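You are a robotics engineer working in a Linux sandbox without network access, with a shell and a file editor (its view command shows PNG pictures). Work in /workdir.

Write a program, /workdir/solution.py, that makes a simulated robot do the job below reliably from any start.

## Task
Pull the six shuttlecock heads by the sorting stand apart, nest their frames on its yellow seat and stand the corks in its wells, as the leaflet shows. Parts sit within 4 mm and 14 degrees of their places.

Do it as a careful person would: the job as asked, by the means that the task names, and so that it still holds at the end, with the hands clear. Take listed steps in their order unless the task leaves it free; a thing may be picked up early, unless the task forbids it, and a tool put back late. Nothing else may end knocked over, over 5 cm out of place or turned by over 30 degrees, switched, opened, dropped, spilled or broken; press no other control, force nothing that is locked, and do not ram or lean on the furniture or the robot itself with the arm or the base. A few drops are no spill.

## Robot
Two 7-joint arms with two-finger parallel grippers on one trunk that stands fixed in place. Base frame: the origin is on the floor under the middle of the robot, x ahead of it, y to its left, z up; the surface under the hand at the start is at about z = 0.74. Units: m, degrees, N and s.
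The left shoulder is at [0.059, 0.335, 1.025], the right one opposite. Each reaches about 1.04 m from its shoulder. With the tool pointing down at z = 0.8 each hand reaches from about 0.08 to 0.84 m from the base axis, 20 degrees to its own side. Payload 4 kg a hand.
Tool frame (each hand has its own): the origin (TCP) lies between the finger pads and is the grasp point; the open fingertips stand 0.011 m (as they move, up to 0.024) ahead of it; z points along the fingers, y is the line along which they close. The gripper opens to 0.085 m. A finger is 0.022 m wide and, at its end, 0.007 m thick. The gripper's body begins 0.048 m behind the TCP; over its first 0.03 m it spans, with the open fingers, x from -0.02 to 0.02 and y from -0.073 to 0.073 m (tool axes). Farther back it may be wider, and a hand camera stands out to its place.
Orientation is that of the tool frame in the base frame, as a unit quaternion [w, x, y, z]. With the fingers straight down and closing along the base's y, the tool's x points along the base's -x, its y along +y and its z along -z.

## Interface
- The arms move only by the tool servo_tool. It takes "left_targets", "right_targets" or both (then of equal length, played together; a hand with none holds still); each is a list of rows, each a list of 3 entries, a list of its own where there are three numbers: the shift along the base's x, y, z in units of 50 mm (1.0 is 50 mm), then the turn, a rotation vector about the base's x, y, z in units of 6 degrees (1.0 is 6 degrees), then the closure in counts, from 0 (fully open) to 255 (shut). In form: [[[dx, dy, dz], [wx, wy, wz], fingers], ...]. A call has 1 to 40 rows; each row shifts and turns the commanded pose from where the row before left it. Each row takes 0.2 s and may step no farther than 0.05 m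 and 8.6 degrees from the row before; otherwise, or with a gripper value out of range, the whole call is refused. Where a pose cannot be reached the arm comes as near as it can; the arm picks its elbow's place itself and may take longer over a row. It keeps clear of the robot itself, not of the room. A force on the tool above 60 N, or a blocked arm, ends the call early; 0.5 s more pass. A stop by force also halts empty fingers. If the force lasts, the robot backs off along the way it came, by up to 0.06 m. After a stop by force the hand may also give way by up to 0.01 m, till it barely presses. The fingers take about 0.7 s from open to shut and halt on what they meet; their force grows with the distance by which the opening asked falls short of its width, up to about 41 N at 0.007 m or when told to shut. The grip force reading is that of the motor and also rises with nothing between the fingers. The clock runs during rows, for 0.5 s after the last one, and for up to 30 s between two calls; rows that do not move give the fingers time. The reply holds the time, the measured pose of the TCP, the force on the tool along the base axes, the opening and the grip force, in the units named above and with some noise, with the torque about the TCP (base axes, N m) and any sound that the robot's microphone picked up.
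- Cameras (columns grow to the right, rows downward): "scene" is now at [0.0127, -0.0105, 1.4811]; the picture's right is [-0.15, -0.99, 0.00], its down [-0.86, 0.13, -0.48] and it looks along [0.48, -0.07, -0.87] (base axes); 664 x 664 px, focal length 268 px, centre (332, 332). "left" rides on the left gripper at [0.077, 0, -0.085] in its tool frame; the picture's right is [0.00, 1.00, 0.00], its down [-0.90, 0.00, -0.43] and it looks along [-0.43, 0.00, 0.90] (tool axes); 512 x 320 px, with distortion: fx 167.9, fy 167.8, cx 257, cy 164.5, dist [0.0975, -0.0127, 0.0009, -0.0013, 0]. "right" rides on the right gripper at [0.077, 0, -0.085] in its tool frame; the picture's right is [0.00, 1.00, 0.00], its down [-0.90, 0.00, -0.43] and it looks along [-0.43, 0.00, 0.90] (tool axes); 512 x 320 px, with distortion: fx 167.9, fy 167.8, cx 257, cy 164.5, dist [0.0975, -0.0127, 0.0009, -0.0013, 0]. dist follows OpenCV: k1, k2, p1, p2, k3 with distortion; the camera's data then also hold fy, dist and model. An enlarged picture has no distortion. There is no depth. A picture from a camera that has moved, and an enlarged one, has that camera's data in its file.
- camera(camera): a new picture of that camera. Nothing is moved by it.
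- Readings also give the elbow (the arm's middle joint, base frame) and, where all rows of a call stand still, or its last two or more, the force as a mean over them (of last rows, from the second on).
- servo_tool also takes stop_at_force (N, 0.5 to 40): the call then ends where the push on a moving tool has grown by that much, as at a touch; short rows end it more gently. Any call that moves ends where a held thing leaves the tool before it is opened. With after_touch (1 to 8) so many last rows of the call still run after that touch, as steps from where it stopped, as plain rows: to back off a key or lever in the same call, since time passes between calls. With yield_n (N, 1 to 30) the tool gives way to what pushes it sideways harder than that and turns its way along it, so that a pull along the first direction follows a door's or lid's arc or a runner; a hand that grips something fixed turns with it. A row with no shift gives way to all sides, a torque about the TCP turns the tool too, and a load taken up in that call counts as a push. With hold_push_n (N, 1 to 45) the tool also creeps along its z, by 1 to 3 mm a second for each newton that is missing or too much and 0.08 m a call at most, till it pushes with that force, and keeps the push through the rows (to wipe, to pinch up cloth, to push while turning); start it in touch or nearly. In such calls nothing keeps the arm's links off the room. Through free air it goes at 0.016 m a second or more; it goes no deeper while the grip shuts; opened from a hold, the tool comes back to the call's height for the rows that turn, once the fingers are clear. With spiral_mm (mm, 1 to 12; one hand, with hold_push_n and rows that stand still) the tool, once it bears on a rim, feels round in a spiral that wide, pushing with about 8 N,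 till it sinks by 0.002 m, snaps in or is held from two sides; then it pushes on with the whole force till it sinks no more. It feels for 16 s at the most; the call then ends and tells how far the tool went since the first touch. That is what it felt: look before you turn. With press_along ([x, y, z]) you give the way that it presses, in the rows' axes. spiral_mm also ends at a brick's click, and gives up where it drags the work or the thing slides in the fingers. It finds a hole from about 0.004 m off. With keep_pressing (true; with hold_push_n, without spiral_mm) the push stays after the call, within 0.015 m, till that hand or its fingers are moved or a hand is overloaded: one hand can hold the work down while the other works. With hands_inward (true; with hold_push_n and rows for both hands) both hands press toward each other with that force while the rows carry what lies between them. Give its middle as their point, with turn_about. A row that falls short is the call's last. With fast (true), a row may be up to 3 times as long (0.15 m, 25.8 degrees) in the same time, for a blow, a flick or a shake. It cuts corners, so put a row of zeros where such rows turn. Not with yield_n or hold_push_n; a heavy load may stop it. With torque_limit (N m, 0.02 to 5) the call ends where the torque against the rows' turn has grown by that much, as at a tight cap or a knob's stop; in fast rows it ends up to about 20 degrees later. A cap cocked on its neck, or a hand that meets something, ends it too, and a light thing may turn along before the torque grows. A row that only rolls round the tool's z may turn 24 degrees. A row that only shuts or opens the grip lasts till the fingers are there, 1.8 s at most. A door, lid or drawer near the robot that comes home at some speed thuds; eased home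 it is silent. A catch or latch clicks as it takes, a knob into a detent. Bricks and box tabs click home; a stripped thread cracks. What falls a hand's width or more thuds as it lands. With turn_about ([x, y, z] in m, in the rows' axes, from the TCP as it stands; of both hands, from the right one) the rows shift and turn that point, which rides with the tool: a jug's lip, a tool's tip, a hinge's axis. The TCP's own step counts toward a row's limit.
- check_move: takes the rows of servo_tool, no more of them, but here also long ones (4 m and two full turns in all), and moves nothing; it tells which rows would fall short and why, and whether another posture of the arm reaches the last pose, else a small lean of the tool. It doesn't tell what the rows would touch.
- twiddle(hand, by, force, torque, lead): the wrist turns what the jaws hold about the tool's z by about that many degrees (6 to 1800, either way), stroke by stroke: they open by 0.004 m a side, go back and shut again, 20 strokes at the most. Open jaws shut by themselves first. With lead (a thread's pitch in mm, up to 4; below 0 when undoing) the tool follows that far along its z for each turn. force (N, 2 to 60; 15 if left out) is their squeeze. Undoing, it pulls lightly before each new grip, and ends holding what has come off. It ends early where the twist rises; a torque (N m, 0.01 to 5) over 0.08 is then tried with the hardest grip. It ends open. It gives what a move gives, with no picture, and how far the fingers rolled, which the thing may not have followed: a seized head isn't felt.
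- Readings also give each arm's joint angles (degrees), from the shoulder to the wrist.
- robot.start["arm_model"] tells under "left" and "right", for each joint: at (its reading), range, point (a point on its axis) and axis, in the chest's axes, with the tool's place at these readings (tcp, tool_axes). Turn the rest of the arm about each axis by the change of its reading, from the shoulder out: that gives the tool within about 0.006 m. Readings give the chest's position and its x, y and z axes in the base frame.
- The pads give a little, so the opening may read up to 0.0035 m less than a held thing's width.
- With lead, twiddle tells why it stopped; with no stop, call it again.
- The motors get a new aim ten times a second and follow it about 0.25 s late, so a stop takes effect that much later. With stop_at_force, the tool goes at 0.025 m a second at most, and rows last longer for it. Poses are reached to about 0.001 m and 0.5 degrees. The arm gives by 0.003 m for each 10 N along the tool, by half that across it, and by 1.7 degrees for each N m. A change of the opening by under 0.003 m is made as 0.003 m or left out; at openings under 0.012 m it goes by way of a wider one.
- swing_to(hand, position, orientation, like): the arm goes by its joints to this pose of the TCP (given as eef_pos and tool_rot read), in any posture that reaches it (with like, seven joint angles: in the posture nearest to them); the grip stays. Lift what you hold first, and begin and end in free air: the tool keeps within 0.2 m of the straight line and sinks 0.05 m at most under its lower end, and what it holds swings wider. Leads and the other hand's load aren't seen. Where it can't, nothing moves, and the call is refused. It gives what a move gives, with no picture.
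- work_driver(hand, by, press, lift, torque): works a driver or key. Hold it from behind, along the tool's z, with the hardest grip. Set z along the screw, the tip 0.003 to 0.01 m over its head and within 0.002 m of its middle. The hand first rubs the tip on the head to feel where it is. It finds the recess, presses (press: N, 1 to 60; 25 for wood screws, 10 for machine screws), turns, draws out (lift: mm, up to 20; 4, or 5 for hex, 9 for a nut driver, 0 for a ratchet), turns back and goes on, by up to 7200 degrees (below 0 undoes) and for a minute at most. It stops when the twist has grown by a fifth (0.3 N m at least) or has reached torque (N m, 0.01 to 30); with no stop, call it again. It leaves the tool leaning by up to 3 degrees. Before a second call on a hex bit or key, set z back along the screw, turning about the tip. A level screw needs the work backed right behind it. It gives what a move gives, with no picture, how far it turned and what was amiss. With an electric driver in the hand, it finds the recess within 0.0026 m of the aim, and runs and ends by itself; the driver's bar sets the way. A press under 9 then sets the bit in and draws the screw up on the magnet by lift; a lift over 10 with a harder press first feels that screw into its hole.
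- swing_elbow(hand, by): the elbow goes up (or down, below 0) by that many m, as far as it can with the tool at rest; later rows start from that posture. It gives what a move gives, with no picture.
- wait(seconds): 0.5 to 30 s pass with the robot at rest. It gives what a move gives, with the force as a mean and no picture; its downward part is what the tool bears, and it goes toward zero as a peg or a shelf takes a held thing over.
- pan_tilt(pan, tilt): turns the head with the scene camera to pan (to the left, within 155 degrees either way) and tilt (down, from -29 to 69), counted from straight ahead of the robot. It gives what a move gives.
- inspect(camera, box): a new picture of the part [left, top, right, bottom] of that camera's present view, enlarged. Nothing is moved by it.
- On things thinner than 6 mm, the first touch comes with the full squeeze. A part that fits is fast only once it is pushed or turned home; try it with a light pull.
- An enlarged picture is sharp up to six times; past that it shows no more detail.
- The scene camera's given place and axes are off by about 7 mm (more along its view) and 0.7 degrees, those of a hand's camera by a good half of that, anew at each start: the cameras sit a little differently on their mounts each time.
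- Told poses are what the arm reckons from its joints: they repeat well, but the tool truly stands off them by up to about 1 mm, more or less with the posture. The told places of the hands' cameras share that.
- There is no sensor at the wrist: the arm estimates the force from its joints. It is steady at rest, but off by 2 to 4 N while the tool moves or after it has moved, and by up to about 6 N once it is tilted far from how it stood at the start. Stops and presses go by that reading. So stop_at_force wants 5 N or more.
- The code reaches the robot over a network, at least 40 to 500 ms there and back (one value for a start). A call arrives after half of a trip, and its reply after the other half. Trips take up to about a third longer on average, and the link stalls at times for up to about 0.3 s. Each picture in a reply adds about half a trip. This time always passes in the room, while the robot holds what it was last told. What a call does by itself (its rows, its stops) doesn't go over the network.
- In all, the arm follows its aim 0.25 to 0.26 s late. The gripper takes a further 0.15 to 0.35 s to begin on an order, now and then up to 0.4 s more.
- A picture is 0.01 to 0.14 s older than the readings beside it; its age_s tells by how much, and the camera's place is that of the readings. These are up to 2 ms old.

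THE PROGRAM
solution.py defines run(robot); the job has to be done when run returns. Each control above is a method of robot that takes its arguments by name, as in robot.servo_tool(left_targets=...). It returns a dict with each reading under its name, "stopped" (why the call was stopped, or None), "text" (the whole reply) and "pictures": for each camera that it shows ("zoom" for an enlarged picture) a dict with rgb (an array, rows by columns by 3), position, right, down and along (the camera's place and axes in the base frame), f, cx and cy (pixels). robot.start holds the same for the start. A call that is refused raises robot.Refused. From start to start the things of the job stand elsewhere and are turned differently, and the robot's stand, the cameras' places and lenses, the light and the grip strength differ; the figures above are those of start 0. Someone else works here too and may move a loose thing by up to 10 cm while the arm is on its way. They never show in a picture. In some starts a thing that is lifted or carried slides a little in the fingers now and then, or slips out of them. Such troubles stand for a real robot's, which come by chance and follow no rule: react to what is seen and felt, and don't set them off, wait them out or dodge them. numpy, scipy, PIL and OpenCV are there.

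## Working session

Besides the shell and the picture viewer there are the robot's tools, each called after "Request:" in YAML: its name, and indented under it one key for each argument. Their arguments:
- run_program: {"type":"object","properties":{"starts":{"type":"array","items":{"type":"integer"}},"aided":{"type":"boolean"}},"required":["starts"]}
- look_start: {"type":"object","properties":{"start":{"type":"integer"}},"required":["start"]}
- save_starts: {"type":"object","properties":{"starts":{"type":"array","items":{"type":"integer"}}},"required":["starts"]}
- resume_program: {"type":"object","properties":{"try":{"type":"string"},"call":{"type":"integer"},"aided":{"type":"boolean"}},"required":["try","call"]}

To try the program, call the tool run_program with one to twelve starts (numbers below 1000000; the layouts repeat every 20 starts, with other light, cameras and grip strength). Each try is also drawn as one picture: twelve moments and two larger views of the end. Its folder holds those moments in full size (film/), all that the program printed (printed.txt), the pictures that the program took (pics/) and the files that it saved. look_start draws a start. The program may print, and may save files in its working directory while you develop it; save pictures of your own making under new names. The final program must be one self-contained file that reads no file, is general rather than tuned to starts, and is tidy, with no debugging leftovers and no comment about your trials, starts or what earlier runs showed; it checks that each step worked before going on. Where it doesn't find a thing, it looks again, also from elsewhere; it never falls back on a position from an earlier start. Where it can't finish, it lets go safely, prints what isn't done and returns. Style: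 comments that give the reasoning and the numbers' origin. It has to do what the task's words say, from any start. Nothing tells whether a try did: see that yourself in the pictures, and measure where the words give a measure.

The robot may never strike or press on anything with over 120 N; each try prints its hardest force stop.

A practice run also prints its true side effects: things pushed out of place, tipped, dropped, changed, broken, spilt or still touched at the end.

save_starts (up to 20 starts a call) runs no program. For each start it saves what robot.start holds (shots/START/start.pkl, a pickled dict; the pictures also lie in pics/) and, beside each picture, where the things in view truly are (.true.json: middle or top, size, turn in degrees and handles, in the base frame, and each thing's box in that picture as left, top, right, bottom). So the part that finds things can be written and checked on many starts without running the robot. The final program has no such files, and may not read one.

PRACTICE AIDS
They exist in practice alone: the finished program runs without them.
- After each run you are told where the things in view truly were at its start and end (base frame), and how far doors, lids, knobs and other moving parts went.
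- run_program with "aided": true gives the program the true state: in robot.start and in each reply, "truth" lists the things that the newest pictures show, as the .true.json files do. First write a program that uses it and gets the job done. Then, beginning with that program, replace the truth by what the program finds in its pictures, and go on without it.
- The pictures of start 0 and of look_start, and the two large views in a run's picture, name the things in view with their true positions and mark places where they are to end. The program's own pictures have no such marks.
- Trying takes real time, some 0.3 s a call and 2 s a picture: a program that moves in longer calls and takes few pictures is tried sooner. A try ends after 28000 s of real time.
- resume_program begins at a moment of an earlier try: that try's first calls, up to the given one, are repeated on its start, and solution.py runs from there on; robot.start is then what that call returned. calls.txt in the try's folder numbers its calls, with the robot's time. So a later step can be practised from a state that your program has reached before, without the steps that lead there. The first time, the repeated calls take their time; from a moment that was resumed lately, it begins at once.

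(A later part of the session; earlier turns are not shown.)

```bash
cd /workdir/dev && sed -n 1,400p src/d_job.py
```

```text
# --------------------------------------------------------------------------------------- job

SEEN = 0.45           # share of its outline that a part must show to be believed
PLAY = 0.01           # the fingers open this much wider than a part, which is located to 2 mm
ASKEW = 10            # on the stand's ledges a part may rest this much less regularly
STAND_OFF = 0.06      # from here a hand's camera sees a part clear of the open fingers
HAND_GAP = 0.22       # between the hands, in y: each camera stands out by 0.106
PLATE_TOP = TABLE + PLATE_HEIGHT * MM


# A place to grip: how far along the part's axis it is, and how wide the part is there.
CORK_SITE, DOME_SITE = (0.0165, 0.026), (0.012, 0.026)
RING_SITE, DISC_SITE, HEAD_RING_SITE = (0.038, 0.039), (0.008, 0.026), (0.056, 0.039)


def grip_poses(part, purpose):
    """Each way to take a part for this purpose: a cost, the tool's pose and the width gripped.

    The fingers always close across the part's axis. Styles are given as (flip, lean): unflipped,
    the camera is on the side of the part's foot, and a positive lean brings the hand toward its
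    top. Shorter bites (how many mm the tips pass the site) and a roll about the part's axis
    serve to get past whatever is beside it.
    """
    if part.rest == 180:                # its wide end is too near the table
        sites = [DISC_SITE if part.kind == "frame" else DOME_SITE]
    else:
        sites = [{"head": DOME_SITE, "cork": CORK_SITE, "frame": RING_SITE}[part.kind]]
    bites = (5.5, 2.5)
    if purpose == "pull":
        # The frame's side stays free for the other hand.
        styles, bites = [(0, 0), (0, 10), (0, -10), (0, -20)], (8, 5.5, 3)
    elif purpose == "turn":
        # The turn is shared between taking and setting down, so the hand never comes near
        # lying flat. What stands on its head is laid on its side first.
        by = part.tilt - (90 if part.rest == 180 else 0)
        styles = [(0, 0.56 * by), (180, -0.44 * by), (0, 0.65 * by), (180, -0.38 * by),
                  (180, -0.52 * by)]
    elif purpose == "move":
        styles = [(flip, lean) for lean in (0, 20, -20, 35, -35) for flip in (0, 180)]
        if part.kind == "head" and part.rest == 82:
            sites.append(HEAD_RING_SITE)
        bites += (0, -3)                # friction holds a round part just above its widest
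    else:
        styles = [(0, 0)]
        if part.kind == "cork":
            bites = (0.5,)              # the tips then stay 4 mm above a well's rim
    if part.rest % 180:
        aspects = [(abs(roll) / 6, bearing(part.axis), roll)
                   for roll in (0, 10, -10, 20, -20, 30, -30)]
    else:
        # A standing part can be taken from any side, unless it leans.
        aspects = [(10 * abs(part.axis @ turned(heading * UP) @ Y), heading, 0)
                   for heading in range(0, 360, 15)]
    for (rank, (flip, lean)), (cost, heading, roll) in itertools.product(enumerate(styles), aspects):
        R = turned(roll * part.axis) @ pointing_down(heading + flip, lean)
        for (station, width), bite in itertools.product(sites, bites):
            tcp = part.p + station * part.axis + (bite * MM - fingertip(width)) * R[:, 2]
            yield cost + 0.3 * rank + 0.6 * (bites[0] - bite), Pose(R, tcp), width


def slant(held):
    """The lean of the tool at which a held part is upright."""
    return np.degrees(np.arctan2(held.axis[0], -held.axis[2]))


def carrying(held, R, spot):
    """The tool's pose with these axes that has a held part on this spot."""
    return Pose(R, (Pose(R, np.zeros(3)) @ held).drop_to(spot))


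def holding(held, tilt, yaw, spot):
    """The tool's pose, at this yaw, that has a held part in this tilt on this spot, or None."""
    lean = slant(held) - np.copysign(tilt, slant(held))
    if not LEANS[0] <= lean <= LEANS[1]:
        return None
    R = pointing_down(yaw, lean)
    return carrying(held, R if tilt else turned(shortest_turn(R @ held.axis, UP)) @ R, spot)


def facing_away(hand, position, turn=0):
    """The tool straight down here, this far turned from the middle of its last joint."""
    return Pose(pointing_down(bearing(SHOULDER[hand] - position) + turn), position)


class Sorter:
    """Keeps track of the parts and does the job step by step."""

    def __init__(self, robot):
        self.rig = Rig(robot)
        self.stand = self.table = None
        self.heights = self.ceiling = None      # maps: of the things, and for travel above them
        self.loose = []                         # parts that are not yet sorted
        self.nested = []                        # frames on the seat, from the bottom up
        self.wells = [None] * COUNT             # the cork in each well
        self.held = {}                          # hand: its part, in the tool's axes
        self.to_do = np.inf                     # steps that were left at the last survey
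        self.stalled = 0                        # rounds since that number last fell
        self.lost = 0                           # parts that a search has failed to find
        self.finished = False
        self.random = np.random.default_rng(0)

    # ---- the stand and the cameras

    def find_stand(self):
        for hand in SIDE:
            # An arm may start out flipped over, and then falls short until it is untangled.
            self.rig.play(hand, self.rig.through(hand, [self.home(hand)], step=0.05))
            self.rig.untangle(hand, self.home(hand))
            self.rig.move(hand, [self.home(hand)], step=0.05)
        for pan, tilt in ((0, 60), (30, 55), (-30, 55), (0, 40)):
            picture = self.rig.turn_head(pan, tilt)
            stand = picture.find_stand()
            if stand:
                self.stand = Thing("stand", turned(bearing(stand.R[:, 0]) * UP),
                                   picture.at_height(picture.project(stand.p), PLATE_TOP))
                return
        raise Setback("the stand is nowhere to be seen")

    @property
    def stand_middle(self):
        return self.stand.points(MM * corners(PLATE)).mean(0)

    def viewpoint(self, hand, target, turn):
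        """A pose from which the hand's camera has the whole stand in view around this target."""
        toward = unit((SHOULDER[hand] - target) * [1, 1, 0])
        views = [(back, facing_away(hand, target + 0.16 * UP + back * toward, turn))
                 for back in (0.02, 0.06, 0.1, 0.14, 0.18)]
        return min(views, key=lambda view: view[0] / 0.04 + strain(hand, view[1]))[1]

    def calibrate(self):
        """Finds the stand's place together with the mounting errors of the three cameras.

        The stand is level and lies on the table. A hand sees it from two opposite sides, where
        an error of its camera shifts it in opposite ways; the scene camera then follows.
        """
        self.map_table().settle()
        self.update_heights()
        marks = MM * np.vstack([corners(PLATE), corners(PLATE) + WELL_HEIGHT * UP])
        sightings = []

        def sight(camera):
            picture = self.rig.look_over(camera, self.stand.points(1.3 * marks))
            stand = picture.find_stand()
            if stand:
                sightings.append((camera, picture.camera,
                                  unit((picture.camera.inverse() @ stand).points(marks))))
            return stand is not None

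        sight("scene")
        for hand in SIDE:
            good = 0
            for turn in (90, -90, 0, 135, -135):
                self.hover(hand, self.viewpoint(hand, self.stand_middle, turn))
                good += sight(hand)
                if good == 2:
                    break
            else:
                raise Setback(f"the {hand} camera does not find the stand")
            self.go_home(hand)

        def unpack(x):
            fixes = {camera: Pose(turned(fix[3:]), fix[:3] * MM)
                     for camera, fix in zip(("scene", *SIDE), x[3:].reshape(3, 6))}
            return Thing("stand", turned(x[2] * UP), [x[0] * MM, x[1] * MM, PLATE_TOP]), fixes

        def misfit(x):
            # The mountings are good to 7 mm (more along the view) and 0.7 degrees, those on the
            # hands to half of that; a mark is good to 0.4 mm.
            stand, fixes = unpack(x)
            errors = [(x[3:].reshape(3, 6) / np.outer([1, 0.6, 0.6], [6, 6, 12, 0.5, 0.5, 0.5])).ravel()]
            for camera, place, rays in sightings:
                q = ((place @ fixes[camera]).inverse() @ stand).points(marks)
                errors.append(np.cross(q, rays).ravel() / (0.4 * MM))
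            return np.concatenate(errors)

        start = [*self.stand.p[:2] / MM, bearing(self.stand.R[:, 0])] + [0] * 18
        self.stand, self.rig.correction = unpack(least_squares(misfit, start).x)

    # ---- the parts

    @property
    def sorted_parts(self):
        return self.nested + [cork for cork in self.wells if cork]

    def map_table(self):
        # The heads lie within 0.35 m of the stand, and may be moved by another 0.1 m.
        view = self.stand_middle + [[-0.12, 0.46, 0], [-0.12, -0.46, 0], [-0.32, 0, 0]]
        self.table = Table(self.rig.look_over("scene", view), self.stand)
        return self.table

    def update_heights(self, but=None):
        parts = self.loose + self.sorted_parts
        self.heights = self.table.heights([part for part in parts if part is not but])
        # Travel keeps 12 mm above all within half a row's length, and always above a frame.
        # Frames that are not accounted for might be in the stack.
        parts += [self.on_seat(len(self.nested) + k) for k in range(self.missing("frame"))]
        tops = cv2.dilate(self.table.heights(parts), disc(0.022))
        self.ceiling = np.maximum(tops, TABLE + 0.04) + 0.012

    def missing(self, kind):
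        """How many of this kind are not accounted for; a head counts as one of each."""
        if kind == "head":
            return min(self.missing("frame"), self.missing("cork"))
        return COUNT - sum(part.kind in (kind, "head") for part in self.loose + self.sorted_parts)

    def lacking(self):
        return self.missing("frame") + self.missing("cork")

    def discover(self, table, camera):
        """Fits a part to each pale patch on the map that no known part explains."""
        for part in self.loose + self.sorted_parts:
            table.explain(part)
        table.pale &= np.linalg.norm(table.CELLS - self.stand_middle, axis=-1) < 0.48
        close_up = None
        while True:
            # Frames are mostly holes, so pale cells within 8 mm count as one patch.
            _, labels = cv2.connectedComponents(np.uint8(grown(table.pale, 0.004)))
            areas = np.bincount(labels[table.pale], minlength=1) * (table.CELL / MM) ** 2
            if areas.max() < 120:       # square mm; the least that a part shows is twice that
                return
            patch = labels == np.argmax(areas)
            patch &= np.linalg.norm(table.CELLS - table.CELLS[patch][0], axis=-1) < 0.08
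            spots = table.CELLS[::2, ::2][patch[::2, ::2]] * [1, 1, 0] + TABLE * UP
            if close_up is None or not close_up.shows(spots + lattice(0.031, 0.03)[:, None]).all():
                close_up = self.rig.look(camera, spots.mean(0), 0.18)      # about sixfold
            part, score = close_up.find_part(spots)
            rivals = [known for known in self.loose if known.overlaps(part)]
            if (part.match > SEEN and (table.shadow(part.skin) & table.pale).any()
                    and all(close_up.rate(known)[1] < score for known in rivals)):
                self.loose = [known for known in self.loose if known not in rivals] + [part]
                table.explain(part)
            else:
                table.pale &= ~patch

    def check_stand(self):
        """Strikes off the sorted parts that neither the scene camera nor a hand's has in place."""
        picture = self.rig.look("scene", self.stand_middle, 0.18)
        if self.nested and not picture.confirms(self.nested[-1]):
            self.count_stack(self.view_stand("frame"))
        doubtful = [cork for cork in self.wells if cork and not picture.confirms(cork)]
        if doubtful:
            views = self.view_stand("cork")
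            self.wells = [None if cork in doubtful and not views.confirms(cork) else cork
                          for cork in self.wells]

    def count_stack(self, views):
        """The highest ring that shows is the top of the stack."""
        self.nested += [self.on_seat(len(self.nested) + k) for k in range(self.missing("frame"))]
        while self.nested and not views.confirms(self.nested[-1]):
            self.nested.pop()

    def survey(self):
        """Brings the map and the lists of parts up to date, with both hands out of view."""
        self.go_home(*SIDE)
        if self.sorted_parts:
            self.check_stand()
            self.go_home(*SIDE)
        table = self.map_table()
        known = [table.picture.rate(part)[0] for part in self.loose]
        self.loose = [part for part in known if part.match > SEEN]
        self.discover(table, "scene")
        # A part that shows only faintly is still believed in, unless it has turned up elsewhere.
        # One view cannot locate a part on the stand: that is left to the search.
        faint = [part for part in known if SEEN / 2 < part.match <= SEEN]
        self.take_stock([part for part in self.loose + faint if not self.on_stand(part)])

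    def take_stock(self, candidates):
        """Keeps the best seen of these as the loose parts, up to the number that there are."""
        self.loose = []
        for part in sorted(candidates, key=lambda part: -part.match):
            if self.missing(part.kind) > 0 and not any(map(part.overlaps, self.loose)):
                self.loose.append(part)
                self.table.explain(part)
        self.table.settle()
        self.update_heights()

    def look_down(self, target, turn=0):
        """The nearer hand, and a picture from its camera of the table around this target."""
        hand = min(SIDE, key=lambda hand: np.linalg.norm(target - SHOULDER[hand]))
        self.go_home(OTHER[hand])
        self.hover(hand, self.viewpoint(hand, target, turn))
        return hand, self.rig.look(hand, target, 0.15)

    def stand_half(self, kind):
        """The middle of the stack, or of the wells."""
        return self.stand.points(MM * np.array([0, 0, 30] if kind == "frame" else [0, -115, 0]))

    def view_stand(self, kind):
        """Two opposite views of one half of the stand; the fingers would hide its far end."""
        return Stereo([self.look_down(self.stand_half(kind), turn)[1] for turn in (90, -90)])

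    def search_stand(self, half):
        """Looks for parts that have fallen onto the stand, or of themselves into their place."""
        views = self.view_stand(half)
        if self.missing(half) > 0 and self.purpose(self.goal(half)) == "sort":
            if half == "frame":
                self.count_stack(views)
            elif views.confirms(self.goal(half)):
                self.note_sorted(self.goal(half))
        spots = self.table.CELLS[::2, ::2][self.table.ledges[::2, ::2]] * [1, 1, 0]
        spots = spots[np.linalg.norm((spots - self.stand_half(half))[:, :2], axis=1) < 0.095]
        while self.lacking():
            known = self.loose + self.sorted_parts
            for part in known:
                spots = spots[np.linalg.norm((spots - part.middle)[:, :2], axis=1) > 0.022]
            levels = PLATE_TOP + MM * np.array([-PLATE_HEIGHT, 0, WELL_HEIGHT / 2, WELL_HEIGHT])
            part, _ = max((views.find_part(spots + level * UP, ASKEW) for level in levels),
                          key=lambda fit: fit[1])
            if part.match < SEEN or self.missing(part.kind) < 1 or any(map(part.overlaps, known)):
                break
            self.loose.append(part)
        self.take_stock(self.loose)

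    def search(self):
        """Looks for missing parts with the hand cameras: on the stand first, then around it."""
        for half in sorted(("frame", "cork"), key=self.missing, reverse=True):
            if self.lacking():
                self.search_stand(half)
        for x, y in ((-0.1, 0.24), (-0.1, -0.24), (-0.17, 0), (0.04, 0.26), (0.04, -0.26)):
            if self.lacking():
                hand, picture = self.look_down(self.stand_middle + [x, y, 0])
                self.discover(Table(picture, self.stand), hand)
                self.take_stock(self.loose)
        self.go_home(*SIDE)

    def look_closely(self, hand, tool, part):
        """Finds the part again, from behind the pose in which it is to be gripped."""
        self.rig.opening[hand] = FULL_OPENING
        self.hover(hand, tool.shifted(-STAND_OFF * tool.axis))
        picture = self.rig.look(hand, part.middle, 0.05)
        if self.on_stand(part):         # it has just been located from two sides
            found, _ = picture.refine(part, near(part, [2, 2, 0.5], 5))
        else:
            spots = np.append(part.middle[:2], TABLE) + lattice(0.016, 0.002)
            found, _ = picture.find_part(spots, expected=[part])
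        self.loose.remove(part)
        if found.match < SEEN:
            raise Setback(f"the {part.kind} is no longer where it was")
        self.loose.append(found)
        return found

    def examine(self, hand, camera=None):
        """Measures how the part sits in the fingers, between which it can slide and swivel."""
        if not self.has_part(hand):
            raise Setback(f"the {hand} hand lost its part")
        tool = self.rig.pose(hand)
        part, pad = tool @ self.held[hand], tool.points([0, 0, 0.017])
        picture = self.rig.look(camera or hand, part.middle, 0.042)
        picture.jaws = tool.R[:, 1]
        swivels = [turned(angle * tool.R[:, 1]) for angle in range(-40, 41, 4)]
        guess, _ = picture.best_of([part.at(R @ part.R, pad + R @ (part.p - pad)) for R in swivels],
                                   lattice(0.0125, 0.002, tool.R[:, 0], tool.axis), 1.5 * MM, 24)

        def off_centre(thing):
            held = tool.inverse() @ thing
            return np.array([held.axis[1] / np.radians(2), held.middle[1] / MM])

        def within(mm, degrees):
            return lambda thing: np.append(off_centre(thing), near(part, mm, degrees)(thing))

        # It is taken to have slid only if that fits clearly better than its staying put.
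        (stayed, score), (slid, slid_score) = (picture.refine(part, within(1, 3)),
                                               picture.refine(guess, within(4, 30)))
        self.held[hand] = tool.inverse() @ (slid if slid_score > score + 8 else stayed)
        return max(score, slid_score)

    # ---- moving about

    def home(self, hand):
        """Beside the scene camera's view, and above everything on the table."""
        return facing_away(hand, np.array([0.43, SIDE[hand] * 0.48, 1.03]))

    def go_home(self, *hands):
        for hand in hands:
            if np.linalg.norm(self.rig.pose(hand).p - self.home(hand).p) > 0.02:
                self.hover(hand, self.home(hand))
                self.rig.untangle(hand, self.home(hand))

    def clearance(self, tool, skin, heights):
        points = tool.points(skin)
        return np.min(points[:, 2] - self.table.value(heights, points))

    def route(self, hand, goal):
        """Up, across and down again, to the goal or as low above it as travel is safe."""
        if hand in self.held:
            width = self.rig.width(hand)
            skin = np.vstack([hand_skin(width, width), self.held[hand].skin])
        else:
            skin = hand_skin(0.026, FULL_OPENING)
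        here = self.rig.pose(hand)
        safe = [tool.p[2] - self.clearance(tool, skin, self.ceiling)
                for tool in [here] + self.rig.sweep(hand, here, goal)]
        route = [here.raised_to(max(safe)), goal.raised_to(max(safe)), goal.raised_to(safe[-1])]
        if route[1].p[2] - route[2].p[2] < 0.01:
            route.pop()
        return route if route[0].p[2] > here.p[2] + 2 * MM else route[1:]

    def hover(self, hand, goal):
        self.rig.move(hand, self.route(hand, goal), step=0.035 if hand in self.held else 0.048)
```

```bash
cd /workdir/dev && sed -n 400,800p src/d_job.py
```

```text
    def fits(self, hand, tool, skin):
        """Whether the hand, with this skin, can be at this pose among the things."""
        return strain(hand, tool) < np.inf and self.clearance(tool, skin, self.heights) > 1.5 * MM

    def reachable(self, hand, *tools):
        return self.rig.can_follow(hand, self.route(hand, tools[0]) + list(tools))

    def effort(self, hand, tool):
        """The strain at a pose, plus a little for the turn that it takes to get there."""
        by = wrap(attitude(tool)[1] - attitude(self.rig.pose(hand))[1])
        return strain(hand, tool) + abs(by) / 150

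    def ranked(self, options):
        """Sorts by the cost in front; when the work stalls, chance makes for a new approach."""
        spread = 2 * self.stalled
        return sorted(options, key=lambda option: option[0] + spread * self.random.random())

    # ---- taking a part

    def grips(self, part, purpose, hands=SIDE):
        """The hand, tool pose and width of each grip that can take this part, the easiest first."""
        options = [(cost + self.effort(hand, tool), hand, tool, width)
                   for cost, tool, width in grip_poses(part, purpose) for hand in hands]
        return ((hand, tool, width) for _, hand, tool, width in self.ranked(options)
                if self.fits(hand, tool, hand_skin(width, width + PLAY)))

    def plan_grip(self, part, purpose, hands=SIDE):
        self.update_heights(but=part)
        if purpose == "sort":
            above = self.goal(part.kind).p + 0.1 * UP
            hands = [hand for hand in hands if strain(hand, facing_away(hand, above)) < np.inf]
        for hand, tool, width in itertools.islice(self.grips(part, purpose, hands), 12):
            if self.reachable(hand, tool.shifted(-STAND_OFF * tool.axis), tool):
                return hand, tool, width
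        return None

    def take(self, hand, tool, width, part):
        self.rig.opening[hand] = width + PLAY
        self.hover(hand, tool)
        self.rig.feel(hand, tool, -UP, force=8, slow=0.006)
        if self.rig.pose(hand).p[2] > tool.p[2] + 2.5 * MM:
            raise Setback(f"the fingers met something above the {part.kind}")
        self.rig.set_fingers(hand, 0)
        if not -4 * MM < self.rig.width(hand) - width < (9 if part.rest == 180 else 3) * MM:
            self.rig.set_fingers(hand, width + PLAY)
            raise Setback(f"the fingers missed the {part.kind}")
        self.loose.remove(part)
        held = self.rig.pose(hand).inverse() @ part
        squared = held.at(turned(shortest_turn(held.axis, held.axis * [1, 0, 1])) @ held.R, held.p)
        self.held[hand] = squared.shifted(held.middle - squared.middle)

    # ---- setting a part down

    def aim(self, hand, place, skin):
        """The tool's pose for a place, if that is clear of the things and of the other hand."""
        tool, other = holding(self.held[hand], *place), self.rig.pose(OTHER[hand])
        if not tool or (other.p[2] < 1.0 and SIDE[hand] * (tool.p - other.p)[1] < HAND_GAP):
            return None
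        # If the fingertips would land first, the part is let go from up to 5 mm higher.
        tool = tool.shifted(np.clip(TABLE + 2 * MM - tool.points(skin)[:, 2].min(), 0, 5 * MM) * UP)
        return tool if self.fits(hand, tool, skin) else None

    def line_up(self, hand, places):
        """Brings the held part above the first of places() that works; returns the pose there.

        A place is the part's tilt, the tool's yaw and the spot that the part is to rest on.
        """
        width = self.rig.width(hand)
        skin, place = hand_skin(width, width + PLAY), None
        for _ in range(4):
            tool = place and self.aim(hand, place, skin)
            if not tool:
                options = ((place, self.aim(hand, place, skin)) for place in places())
                options = itertools.islice((option for option in options if option[1]), 12)
                place, tool = next((option for option in options
                                    if self.reachable(hand, option[1])), (None, None))
            if not tool:
                raise Setback(f"there is no place for the {self.held[hand].kind}")
            self.hover(hand, tool)
            before = self.held[hand]
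            self.examine(hand)
            tool = self.aim(hand, place, skin)
            if tool and angle_between(self.held[hand].axis, before.axis) < 6:
                return tool
        raise Setback(f"the {self.held[hand].kind} does not stay put in the fingers")

    def set_down(self, hand, tool, too_high, deeper=12 * MM):
        """Lowers the held part to about this pose of the tool, by touch; returns the part.

        It aims `deeper`, to be sure of touching, but stops where the fingers would land first.
        """
        width = self.rig.width(hand)
        deeper = min(deeper, self.clearance(tool, hand_skin(width, width), self.heights) - MM)
        fall = max(-deeper, 0) * UP
        self.rig.feel(hand, tool.shifted(-deeper * UP), -UP, force=6, slow=max(deeper, 0) + 0.01)
        there = self.rig.pose(hand).shifted(-fall)
        if there.p[2] > tool.p[2] + too_high:
            # Whatever it is, the next place is to be clear of it.
            self.heights = np.maximum(self.heights, self.table.heights([there @ self.held[hand]]))
            raise Setback(f"the {self.held[hand].kind} met something above its place")
        self.rig.set_fingers(hand, width + PLAY)
        return there @ self.held.pop(hand)

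    def parking_places(self, hand):
        """Places on free table: upright if the grip allows it, else lying ready for the next grip."""
        held, table, here = self.held[hand], self.table, self.rig.pose(hand)
        spots = table.CELLS[::6, ::6].reshape(-1, 3) * [1, 1, 0] + TABLE * UP
        room = table.value(distance_within(table.free & (self.heights == TABLE)), spots)
        edge = table.value(distance_within(table.top), spots)
        usable = (room > (0.05 if held.kind == "head" else 0.036)) & (edge > 0.055)
        usable &= np.linalg.norm(spots - self.stand_middle, axis=1) < 0.36
        spots, room, edge = spots[usable], room[usable], edge[usable]
        # Best are spots with room, well in from the edge, near by and in reach of both hands.
        far = np.maximum(*(np.linalg.norm(spots - at, axis=1) for at in SHOULDER.values())) > 0.71
        cost = ((np.maximum(0.055 - room, 0) / 0.012) ** 2 + (np.maximum(0.09 - edge, 0) / 0.02) ** 2
                + np.linalg.norm(spots - here.p, axis=1) / 0.15 + 3 * far)
        tilts = {"cork": {0: 0, 79: 10, 92: 16, 180: 30}, "frame": {0: 0, 76: 10, 92: 16, 180: 30},
                 "head": {82: 0, 92: 6, 55: 12, 180: 30}}[held.kind]
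        options = []
        for (tilt, dislike), yaw in itertools.product(tilts.items(), range(0, 360, 20)):
            tool = holding(held, tilt, yaw, np.zeros(3))
            if not tool:
                continue
            part = tool @ held
            total = dislike + cost + self.effort(hand, tool.shifted(spots))
            if tilt:
                total += np.min([extra + strain(h, grip.shifted(spots)) for h in SIDE
                                 for extra, grip, _ in grip_poses(part, self.purpose(part))
                                 if extra < 1.3], axis=0)
            options += [(total[i], tilt, yaw, spots[i], part) for i in np.argsort(total)[:150:3]
                        if total[i] < np.inf]
        options = self.ranked(options)
        # The next grip must fit even if the part rolls by 3 mm; failing that, any place will do.
        for _, tilt, yaw, spot, part in options[:300]:
            if tilt == 0 or all(any(self.grips(part.shifted(spot + roll), self.purpose(part)))
                                for roll in 3 * MM * np.array([X, -X, Y, -Y])):
                yield tilt, yaw, spot
        yield from (option[1:4] for option in options)

    def park(self, hand):
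        tool = self.line_up(hand, lambda: self.parking_places(hand))
        part = self.set_down(hand, tool, too_high=6 * MM)
        spot = np.append(part.middle[:2], TABLE)
        self.loose.append(resting(part.kind, part.rest, bearing(part.axis), spot))
        self.update_heights()

    # ---- pulling a head apart

    def meeting_spot(self, hand, R):
        """Where the hands work at ease, above table that would catch a falling part."""
        spots = np.array([(x, y, TABLE) for x in np.arange(0.35, 0.53, 0.02)
                          for y in (0, 0.03, -0.03)])
        edge = self.table.value(distance_within(self.table.top), spots)
        room = self.table.value(distance_within(self.table.free), spots)
        effort = [strain(hand, carrying(self.held[hand], R, spot + 0.07 * UP)) for spot in spots]
        return spots[np.argmin(0.01 * np.array(effort) + 0.1 * spots[:, 0]
                               - np.minimum(edge, 0.14) - np.minimum(room, 0.07))]

    def pull_apart(self, hand):
        """The holding hand and its helper lean apart in a V; the helper draws the frame off."""
        helper, yaw = OTHER[hand], -90 * SIDE[hand]
        # Both lean equally, and the whole V tips away from the robot to keep the wrists bent.
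        R, leaning = (turned(22 * Y) @ pointing_down(yaw, way * slant(self.held[hand]) / 2)
                      for way in (1, -1))
        spot = self.meeting_spot(hand, R)

        def on_ring(back=0.0):
            head = self.rig.pose(hand) @ self.held[hand]
            ring = (FRAME_FOOT_IN_HEAD + RING_MIDDLE) * MM
            # The tips pass the ring by 7 mm; the camera is on the inside of the V.
            return Pose(turned(shortest_turn(leaning[:, 2], -head.axis)) @ leaning,
                        head.p + (ring + fingertip(0.039) - 0.007 + back) * head.axis)

        self.hover(hand, carrying(self.held[hand], R, spot + 0.07 * UP))
        self.rig.opening[helper] = 0.06
        self.hover(helper, on_ring(back=0.05))
        self.examine(hand, camera=helper)
        grip = on_ring()
        if self.held[hand].match < 0.3 or angle_between(grip.axis, leaning[:, 2]) > 20:
            raise Setback("the head sits askew in the fingers")
        self.rig.move(helper, [on_ring(back=0.025)], step=0.02)
        trouble = self.rig.feel(helper, grip, grip.axis, force=10, slow=0.004)
        if not trouble:
            self.rig.set_fingers(helper, 0)
            trouble = abs(self.rig.width(helper) - 0.039) > 3 * MM
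        if not trouble:
            head_in = {h: self.rig.pose(h).inverse() @ self.rig.pose(hand) @ self.held[hand]
                       for h in SIDE}
            # The stem is 5 mm long, but the arms give some 20 mm before it pops out.
            pull = self.rig.sweep(helper, grip, grip.shifted(-0.05 * grip.axis), step=0.004)
            self.rig.play(helper, pull)
            gripping = [h for h in SIDE if self.rig.width(h) > 0.015]
            drawn = (grip.p - self.rig.pose(helper).p) @ grip.axis
            trouble = len(gripping) == 2 and drawn < 0.04
        if trouble:
            self.rig.set_fingers(helper, 0.06)
            self.rig.move(helper, [grip.shifted(-0.06 * grip.axis)], step=0.02)
            raise Setback("the frame did not come off")
        cork, frame = head_in[hand], head_in[helper]
        self.held = {hand: Thing("cork", cork.R, cork.p),
                     helper: Thing("frame", frame.R, frame.p + FRAME_FOOT_IN_HEAD * MM * frame.axis)}
        if len(gripping) == 1:
            # One hand has slipped off: the other holds either its own part or the whole head.
            h = gripping[0]
            score, part = self.examine(h), self.held[h]
            self.held[h] = head_in[h]
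            if self.examine(h) < score:
                self.held[h] = part
        if len(gripping) < 2:
            raise Setback("a hand slipped off in the pull")
        self.hover(hand, Pose(pointing_down(yaw), spot + SIDE[hand] * (HAND_GAP + 0.01) * Y))
        self.park(helper)
        self.go_home(helper)
        self.park(hand)

    # ---- sorting

    def on_seat(self, level):
        """The frame that has this many others under it."""
        foot = [0, 0, FIRST_FRAME_FOOT + NEST_PITCH * level]
        return Thing("frame", np.eye(3), self.stand.points(MM * np.array(foot)))

    def goal(self, kind):
        """The next frame or cork, as it is to stand."""
        if kind == "frame":
            return self.on_seat(len(self.nested))
        foot = [*WELLS[self.wells.index(None)], 0]
        return Thing("cork", np.eye(3), self.stand.points(MM * np.array(foot)))

    def note_sorted(self, part):
        if part.kind == "frame":
            level = round((part.p - self.on_seat(0).p)[2] / (NEST_PITCH * MM))
            self.nested = [self.on_seat(under) for under in range(max(level, 0) + 1)]
        else:
            self.wells[self.wells.index(None)] = self.goal("cork")

    def sort(self, hand):
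        """Puts the held part in its place on the stand; the next survey checks that it is there."""
        goal = self.goal(self.held[hand].kind)

        def places():
            tools = [(yaw, holding(self.held[hand], 0, yaw, goal.p)) for yaw in range(0, 360, 15)]
            options = [(self.effort(hand, tool), yaw) for yaw, tool in tools if tool]
            return ((0, yaw, goal.p) for _, yaw in self.ranked(options))

        # The fingertips come down right beside the top frame's ring, which is no wider than theirs.
        self.update_heights(but=self.nested[-1] if goal.kind == "frame" and self.nested else None)
        tool = self.line_up(hand, places)
        self.update_heights()
        # What is left of the camera's error shifts the held part and the stand alike.
        picture = self.rig.look(hand, goal.p, 0.1)
        stand, _ = picture.refine(self.stand, near(self.stand, [1, 1, 0.1], 0.1))
        error = ((stand @ self.stand.inverse()).points(goal.p) - goal.p) * [1, 1, 0]
        if goal.kind == "frame" and self.nested:
            # A stack gives way under a few newtons, so it is not pressed. A frame that went
            # missing may be in it: the touch then counts it.
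            hidden = self.missing("frame") - 1
            part = self.set_down(hand, tool.shifted(error), (3.5 + NEST_PITCH * hidden) * MM,
                                 deeper=-0.5 * MM)
        else:
            part = self.set_down(hand, tool.shifted(error), 3.5 * MM)
        self.note_sorted(part)
        self.update_heights()

    # ---- the whole job

    def on_stand(self, part):
        return self.table.value(self.table.ledges, part.middle)

    def purpose(self, part):
        """What has to be done next with a part."""
        if part.kind == "head":
            return "pull" if part.rest == 82 else "turn"
        if part.rest:
            return "turn"
        kinds = {other.kind for other in self.loose}
        early = "head" in kinds or (part.kind == "cork" and "frame" in kinds)
        return "move" if early else "sort"

    def due(self):
        """The loose parts whose turn it is: strays and fallen ones, then heads, frames, corks."""
        def stage(part):
            if self.on_stand(part):
                return 0
            return 1 if self.purpose(part) == "turn" else 2 + ("head", "frame", "cork").index(part.kind)

        first = min(map(stage, self.loose))
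        return [part for _, part in self.ranked((np.linalg.norm(part.p[:2]) / 0.1, part)
                                                for part in self.loose if stage(part) == first)]

    def tasks(self):
        """What is worth doing now. A part that is hemmed in is moved, or else its neighbours."""
        due = self.due()
        yield from ((part, self.purpose(part)) for part in due)
        yield from ((part, "move") for part in due)
        yield from ((other, "move") for other in self.loose for part in due
                    if 0 < np.linalg.norm(other.middle - part.middle) < 0.09)
        yield from ((part, self.purpose(part)) for part in self.loose
                    if self.purpose(part) != "move")

    def choose(self):
        """The first task that a hand can get at: the part, the purpose, the hand and its grip."""
        for part, purpose in self.tasks():
            plan = self.plan_grip(part, purpose)
            if plan:
                return part, purpose, *plan[:2]
        raise Setback(f"no hand can get at the {self.due()[0].kind}")

    def step(self):
        """Does one thing with one part. Where the close look tells otherwise, it counts."""
        for _ in range(3):
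            part, purpose, hand, tool = self.choose()
            seen = self.look_closely(hand, tool, part)
            same = (seen.kind == part.kind and self.purpose(seen) == self.purpose(part)
                    and angle_between(seen.axis, part.axis) < 30)
            plan = same and self.plan_grip(seen, purpose, hands=[hand])
            if plan:
                break
            self.update_heights()
            self.go_home(hand)
        else:
            raise Setback(f"no grip on the {seen.kind} holds up to a close look")
        if purpose == "move":
            self.update_heights()       # its old place counts as taken, so it gets a new one
        self.take(*plan, seen)
        {"pull": self.pull_apart, "sort": self.sort}.get(purpose, self.park)(hand)

    def has_part(self, hand):
        if self.rig.width(hand) < 0.015:
            self.held.pop(hand, None)
        return hand in self.held

    def let_go(self, hand):
        """Lowers the held part straight down until it touches, and opens the fingers there."""
        here, part = self.rig.pose(hand), self.rig.pose(hand) @ self.held.pop(hand)
        self.rig.feel(hand, here.shifted((TABLE - part.skin[:, 2].min()) * UP), -UP, force=6)
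        self.rig.set_fingers(hand, self.rig.width(hand) + PLAY)

    def free_hands(self):
        """Sets down what is still held, after the empty hands have made way."""
        for hand in sorted(SIDE, key=self.has_part):
            for _ in range(3):
                if self.has_part(hand):
                    self.attempt(self.park, hand)
            if self.has_part(hand):
                self.let_go(hand)
            self.go_home(hand)

    def attempt(self, action, *arguments):
        """Runs an action; True if it went through. A fit to a useless picture raises ValueError."""
        try:
            action(*arguments)
        except (Setback, ValueError, self.rig.robot.Refused) as setback:
            print(f"Setback: {setback}.")
            return False
        return True

    def advance(self):
        """Looks at how things stand and takes the next step, if there is one."""
        self.stalled += 1
        self.free_hands()
        self.survey()
        if self.lacking() > (self.lost if self.loose else 0):
            self.search()
        self.lost = self.lacking()
        # A part is sorted in one step, or stood up first; a head makes two such parts.
        to_do = 3 * self.lost + sum(5 if part.kind == "head" else 1 + bool(part.rest)
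                                    for part in self.loose)
        if to_do < self.to_do:
            self.stalled = 0
        self.to_do, self.finished = to_do, not self.loose
        if self.loose:
            self.step()

    def work(self):
        if not any(self.attempt(self.find_stand) and self.attempt(self.calibrate) for _ in range(3)):
            return
        for _ in range(70):             # 24 steps do the job if nothing goes wrong
            self.attempt(self.advance)
            if self.finished or self.stalled > 9:
                break
        self.attempt(self.free_hands)


def run(robot):
    sorter = Sorter(robot)
    sorter.work()
    frames, corks = COUNT - len(sorter.nested), sorter.wells.count(None)
    if frames or corks:
        print(f"Not done: {frames} of the frames are not nested, and {corks} of the wells are empty.")
    else:
        print("Done: six frames are nested on the seat, and a cork stands in each well.")
```

```bash
cd /workdir && ls runs | tail -30; ls runs/023_start88; cat runs/023_start88/printed.txt | tail -80; cat dev/debug.py; cat dev/inj.py; cat dev/rp.py
```

```text
019_start83
019_start999011
021_start104
021_start13313
021_start2000
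021_start3001
021_start4002
021_start5003
021_start6005
021_start7006
021_start77007
021_start8012
021_start8308
021_start9014
022_start0
022_start1
022_start12
022_start14
022_start17
022_start4
022_start7
022_start9
023_start1
023_start110
023_start135
023_start14
023_start22
023_start43
023_start66
023_start88
calls.txt
conf038.pkl
conf048.pkl
exam001.pkl
exam002.pkl
exam003.pkl
exam004.pkl
exam005.pkl
exam006.pkl
exam007.pkl
exam008.pkl
exam009.pkl
exam010.pkl
exam011.pkl
exam012.pkl
exam013.pkl
exam014.pkl
exam015.pkl
exam016.pkl
exam017.pkl
exam018.pkl
exam019.pkl
exam020.pkl
exam021.pkl
exam022.pkl
exam023.pkl
exam024.pkl
exam025.pkl
exam026.pkl
exam027.pkl
exam028.pkl
exam029.pkl
exam030.pkl
exam031.pkl
exam032.pkl
exam033.pkl
exam034.pkl
exam035.pkl
exam036.pkl
exam037.pkl
exam039.pkl
exam040.pkl
exam041.pkl
exam042.pkl
exam043.pkl
exam044.pkl
exam045.pkl
exam046.pkl
exam047.pkl
film
film.png
log.txt
map01.png
map02.png
map03.png
map04.png
map05.png
map06.png
map07.png
map08.png
map09.png
map10.png
map11.png
map12.png
map13.png
map14.png
map15.png
map16.png
map17.png
map18.png
map19.png
map20.png
map21.png
map22.png
map23.png
map24.png
map25.png
map26.png
map27.png
map28.png
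map29.png
map30.png
map31.png
map32.png
map33.png
map34.png
map35.png
map36.png
map37.png
map38.png
map39.png
pics
printed.txt
solution.py
INJECT head 1.04
Setback: injected slip.
INJECT cork 0.65
Setback: injected slip.
INJECT cork 0.63
Setback: injected slip.
INJECT sortframe 0.74
Setback: injected slip.
INJECT sortframe 0.82
Setback: injected slip.
Not done: 1 of the frames are not nested, and 0 of the wells are empty.
cpu 152


# ---- development only
import time as _time, traceback as _tb, pickle as _pk
np.set_printoptions(precision=1, suppress=True, linewidth=200)
def _d(t): return '%s m%s t%.0f h%.0f q%.2f'%(t.kind,(t.middle*1000).round(1) if t.kind!='stand' else (t.p*1000).round(1),t.tilt,bearing(t.axis),t.match)
_S={}
def _wrap(cls,name,after):
    f=getattr(cls,name)
    def g(self,*a,**k):
        r=f(self,*a,**k); after(self,r,*a,**k); return r
    setattr(cls,name,g)
def _T(rig): return 't%.0f'%rig.reading['time']
_wrap(Sorter,'calibrate',lambda s,r:print(_T(s.rig),'stand',s.stand.p*1000,'%.2f'%bearing(s.stand.R[:,0]),{k:(v.p*1000,Rotation.from_matrix(v.R).as_rotvec()*1000) for k,v in s.rig.correction.items()}))
def _sv(s,r):
    _S['n']=_S.get('n',0)+1
    print(_T(s.rig),'SURVEY',_S['n'],' '.join('%s%d:%.2f'%(t.kind[0],t.rest,s.table.picture.rate(t)[0].match) for t in s.loose),'nested',len(s.nested),'wells',sum(c is not None for c in s.wells),' '.join(dict.fromkeys(_S.pop('conf',[]))))
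    h=s.heights; im=cv2.applyColorMap(np.uint8(np.clip((h-TABLE)/0.12,0,1)**0.6*255),cv2.COLORMAP_JET); im[~s.table.top]//=3
    cv2.imwrite('map%02d.png'%_S['n'],im[::-1,::-1])
_wrap(Sorter,'survey',_sv)
def _lo(self,camera,points):
    reply=self.robot.inspect(camera=camera,box=self.box_around(camera,points)); _S['truth']=reply.get('truth'); _S['shot']=reply['pictures']['zoom']; _S['cam']=camera
    return Picture(reply['pictures']['zoom'],self.correction[camera])
Rig.look_over=_lo
def _true(t):
    T=_S.get('truth')
    if not T: return ''
    k='cork' if t.kind=='cork' else 'frame'; c=t.p+t.axis*{'cork':0.0115,'frame':0.02,'head':0.038}[t.kind]
    T=[x for x in T if x['name']=='used '+k]
    if not T: return 'TRUE none'
    x=min(T,key=lambda x:np.linalg.norm(np.array(x['centre'])-c)); e=(c-x['centre'])*1000; dt=t.tilt-x.get('tilt',0)
    return ('TRUE' if np.abs(e).max()<2 and abs(dt)<4 else 'TRUE!!')+' e%s dt%.0f'%(e,dt)
def _dump(s,what,**k):
    _S['k']=_S.get('k',0)+1; pk=lambda t:(getattr(t,'kind',None),t.R,t.p)
    _pk.dump(dict(shot=_S['shot'],cam=_S['cam'],corr=pk(s.rig.correction[_S['cam']]),truth=_S['truth'],**{a:pk(b) for a,b in k.items()}),open('%s%03d.pkl'%(what,_S['k']),'wb')); return '#%d'%_S['k']
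def _J(s,hand): return 'J%s P%s'%(np.array(s.rig.reading[hand+'_joint angles']).round().astype(int),(np.array(posture(hand,s.rig.pose(hand)))*[100,1,1,1]).round().astype(int))
_wrap(Sorter,'look_closely',lambda s,r,hand,tool,part:print('  close',hand,_d(r),'d',(r.middle-part.middle)*1000,'%.0f'%angle_between(r.axis,part.axis),_true(r)))
_wrap(Sorter,'take',lambda s,r,hand,tool,width,part:print('  take',hand,'lean %.0f roll %.0f'%(angle_between(tool.axis,-UP),np.degrees(np.arcsin(tool.R[2,1]))),'w',s.rig.width(hand),_J(s,hand)))
_ex=Sorter.examine
def _examine(s,hand,camera=None):
    b=s.held.get(hand); r=_ex(s,hand,camera); a=s.held[hand]
    print('  exam',hand,a.kind,'d',(a.middle-b.middle)*1000,'ang %.1f q%.2f'%(angle_between(a.axis,b.axis),a.match),_true(s.rig.pose(hand)@a),_dump(s,'exam',tool=s.rig.pose(hand),held=b),_J(s,hand),_J(s,camera) if camera else ''); return r
Sorter.examine=_examine
_ut=Rig.untangle
def _untangle(s,hand,pose):
    j=s.reading[hand+'_joint angles']
    t=s.reading['time']; _ut(s,hand,pose)
    if np.abs(np.subtract(j,HOME_JOINTS)).max()>95: print('   HOME posture',hand,j,'->',s.reading[hand+'_joint angles'],s.reading['time']-t)
Rig.untangle=_untangle
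_pl=Rig.play
def _play(s,hand,poses,**k):
    r=_pl(s,hand,poses,**k); t=s.reading['text']
    extra=[l for l in t.split('\n') if l.startswith('heard')]
    if 'changed by as much' in (r or ''): _S.setdefault('stops',[]).append(round(float((poses[-1].p-s.pose(hand).p)[2]*1000),1))
    elif r or extra: print('    ',hand,'stop:',(r or '')[:120],extra,'left',(poses[-1].p-s.pose(hand).p)*1000,'F',s.reading[hand+'_wrist_force'])
    return r
Rig.play=_play
_cf=Rig.can_follow
def _can(s,hand,route):
    r=_cf(s,hand,route)
    if not r: print('    unreachable',hand,route[-1].p*1000,np.array(posture(hand,route[-1])),'lean %.0f strain %.1f'%(angle_between(route[-1].axis,-UP),strain(hand,route[-1])))
    return r
Rig.can_follow=_can
_wrap(Sorter,'set_down',lambda s,r,hand,*a,**k:print('  down',hand,_d(r),'low %.1f'%(r.skin[:,2].min()*1000),'lean %.0f'%angle_between(s.rig.pose(hand).axis,-UP),_S.pop('stops',None)))
def _conf(pic,r,part):
    if part.kind=='frame':
        sh=np.vstack([lattice(0.0016,0.0005)+z*MM*UP for z in range(-3,3)]); f,g=(pic.best_of([Thing('stack',part.R,part.p+k*UP)],sh,0.8*MM,48)[0] for k in (0,0.01)); _S.setdefault('conf',[]).append('%sF%.2f(%.2f)'%('2' if isinstance(pic,Stereo) else 's',f.match,g.match))
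    else:
        g,_=pic.best_of([part],lattice(0.0045,0.001),MM,24); f,_=pic.refine(g,near(part,[3,3,0.3],10)); _S.setdefault('conf',[]).append('%sC%.2f/%.0f/%.1f'%('2' if isinstance(pic,Stereo) else 's',f.match,f.tilt,np.linalg.norm(f.middle-part.middle)*1000))
    if not r: print('  NOT CONFIRMED',_S['conf'][-1],_dump(_S['sorter'],'conf',part=part))
_wrap(Picture,'confirms',_conf)
_wrap(Sorter,'__init__',lambda s,r,robot:_S.update(sorter=s))
_wrap(Sorter,'search_stand',lambda s,r,half:print('  STAND',half,[_d(t)+' '+_true(t) for t in s.loose if s.on_stand(t)],len(s.nested),sum(c is not None for c in s.wells),_S.pop('conf',None)))
_wrap(Sorter,'search',lambda s,r:print('  SEARCHED',s.missing('frame'),s.missing('cork')))
_mv=Rig.move
def _move(s,hand,route,**k):
    a=s.pose(hand); j=s.reading[hand+'_joint angles']
    try: _mv(s,hand,route,**k)
    except Setback as e:
        if 'short' in str(e):
            err=route[-1].inverse()@s.pose(hand)
            print('    SHORT',hand,'from',a.p*1000,j,'to',route[-1].p*1000,attitude(route[-1]),np.array(posture(hand,route[-1])),'err',err.p*1000,np.degrees(Rotation.from_matrix(err.R).as_rotvec()),s.reading[hand+'_joint angles'])
        raise
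Rig.move=_move
_at=Sorter.attempt
def _attempt(s,action,*a):
    def g(*a):
        try: action(*a)
        except ValueError: print(_tb.format_exc()); raise
    return _at(s,g,*a)
Sorter.attempt=_attempt
_run=run
_log=open('log.txt','w'); _print=print
def print(*a):
    _print(*a,file=_log,flush=True)
    if str(a[0]).startswith(('Setback','Done','Not done','Traceback','cpu')): _print(*[str(x)[-300:] for x in a])
def run(robot):
    t=_time.process_time()
    try: _run(robot)
    except Exception: print(_tb.format_exc())
    print('cpu %.0f'%(_time.process_time()-t))

# ---- fault injection (development only)
import random as _rnd
_R=_rnd.Random(); _I=dict(n=0,p=dict(head=0.05,frame=0.04,cork=0.03,sortframe=0.25,sortcork=0.25),max=5)
def _seed(s,r,robot): _R.seed(int(robot.start['left_eef_pos'][0]*1e5)+7)
_wrap(Sorter,'__init__',_seed)
_so=Sorter.sort
def _sort(s,hand):
    _I['sort']=True
    try: _so(s,hand)
    finally: _I['sort']=False
Sorter.sort=_sort
_hv=Sorter.hover
def _hover(s,hand,goal):
    if hand in s.held and _I['n']<_I['max']:
        k=('sort' if _I.get('sort') else '')+s.held[hand].kind
        if _R.random()<_I['p'][k]:
            _I['n']+=1
            poses=s.rig.through(hand,s.route(hand,goal),step=0.02); f=_R.uniform(0.6,1.3) if _I.get('sort') else _R.uniform(0.1,1.1)
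            s.rig.play(hand,poses[:max(1,int(f*len(poses)))])
            print('INJECT drop',k,hand,_d(s.rig.pose(hand)@s.held[hand])); _print('INJECT',k,'%.2f'%f)
            s.rig.set_fingers(hand,s.rig.width(hand)+0.012); s.rig.set_fingers(hand,0)
            raise Setback('injected slip')
    _hv(s,hand,goal)
Sorter.hover=_hover
import sys,glob,json,pickle,time
exec(open('src/a_geometry.py').read()+open('src/b_vision.py').read()+open('src/c_robot.py').read()+open('src/d_job.py').read())
np.set_printoptions(precision=2,suppress=True,linewidth=200)
I=Pose(np.eye(3),np.zeros(3))
def shot(f):
    d=json.load(open(f+'.json')); d={k:(np.array(v) if isinstance(v,list) else v) for k,v in d.items()}
    d['rgb']=cv2.imread(f+'.png')[...,::-1].copy(); return d
def overlay(pic,things,sc=1,im=None):
    if im is None: im=cv2.resize(pic.rgb,None,fx=sc,fy=sc,interpolation=cv2.INTER_CUBIC)
    for t in things:
        e=Outline(t.kind,t.R[None],t.p[None],pic.camera.p,48)
        for uv,cc in zip(pic.project(e.points[0]),e.colour):
            cv2.circle(im,tuple(int(x) for x in ((uv+0.5)*sc-0.5)*16),14,[(255,0,0),(255,255,0),(255,0,255),(255,0,0),(0,255,255)][cc],-1,cv2.LINE_AA,4)
    return im
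def save(f,im): cv2.imwrite(f,im[...,::-1])
def load(f): return pickle.load(open(f,'rb'))
def desc(t): return '%s m%s t%.0f h%.0f q%.2f'%(t.kind,(t.middle*1000).round(1) if t.kind!='stand' else (t.p*1000).round(1),t.tilt,bearing(t.axis) if t.kind!='stand' else bearing(t.R[:,0]),t.match)
```

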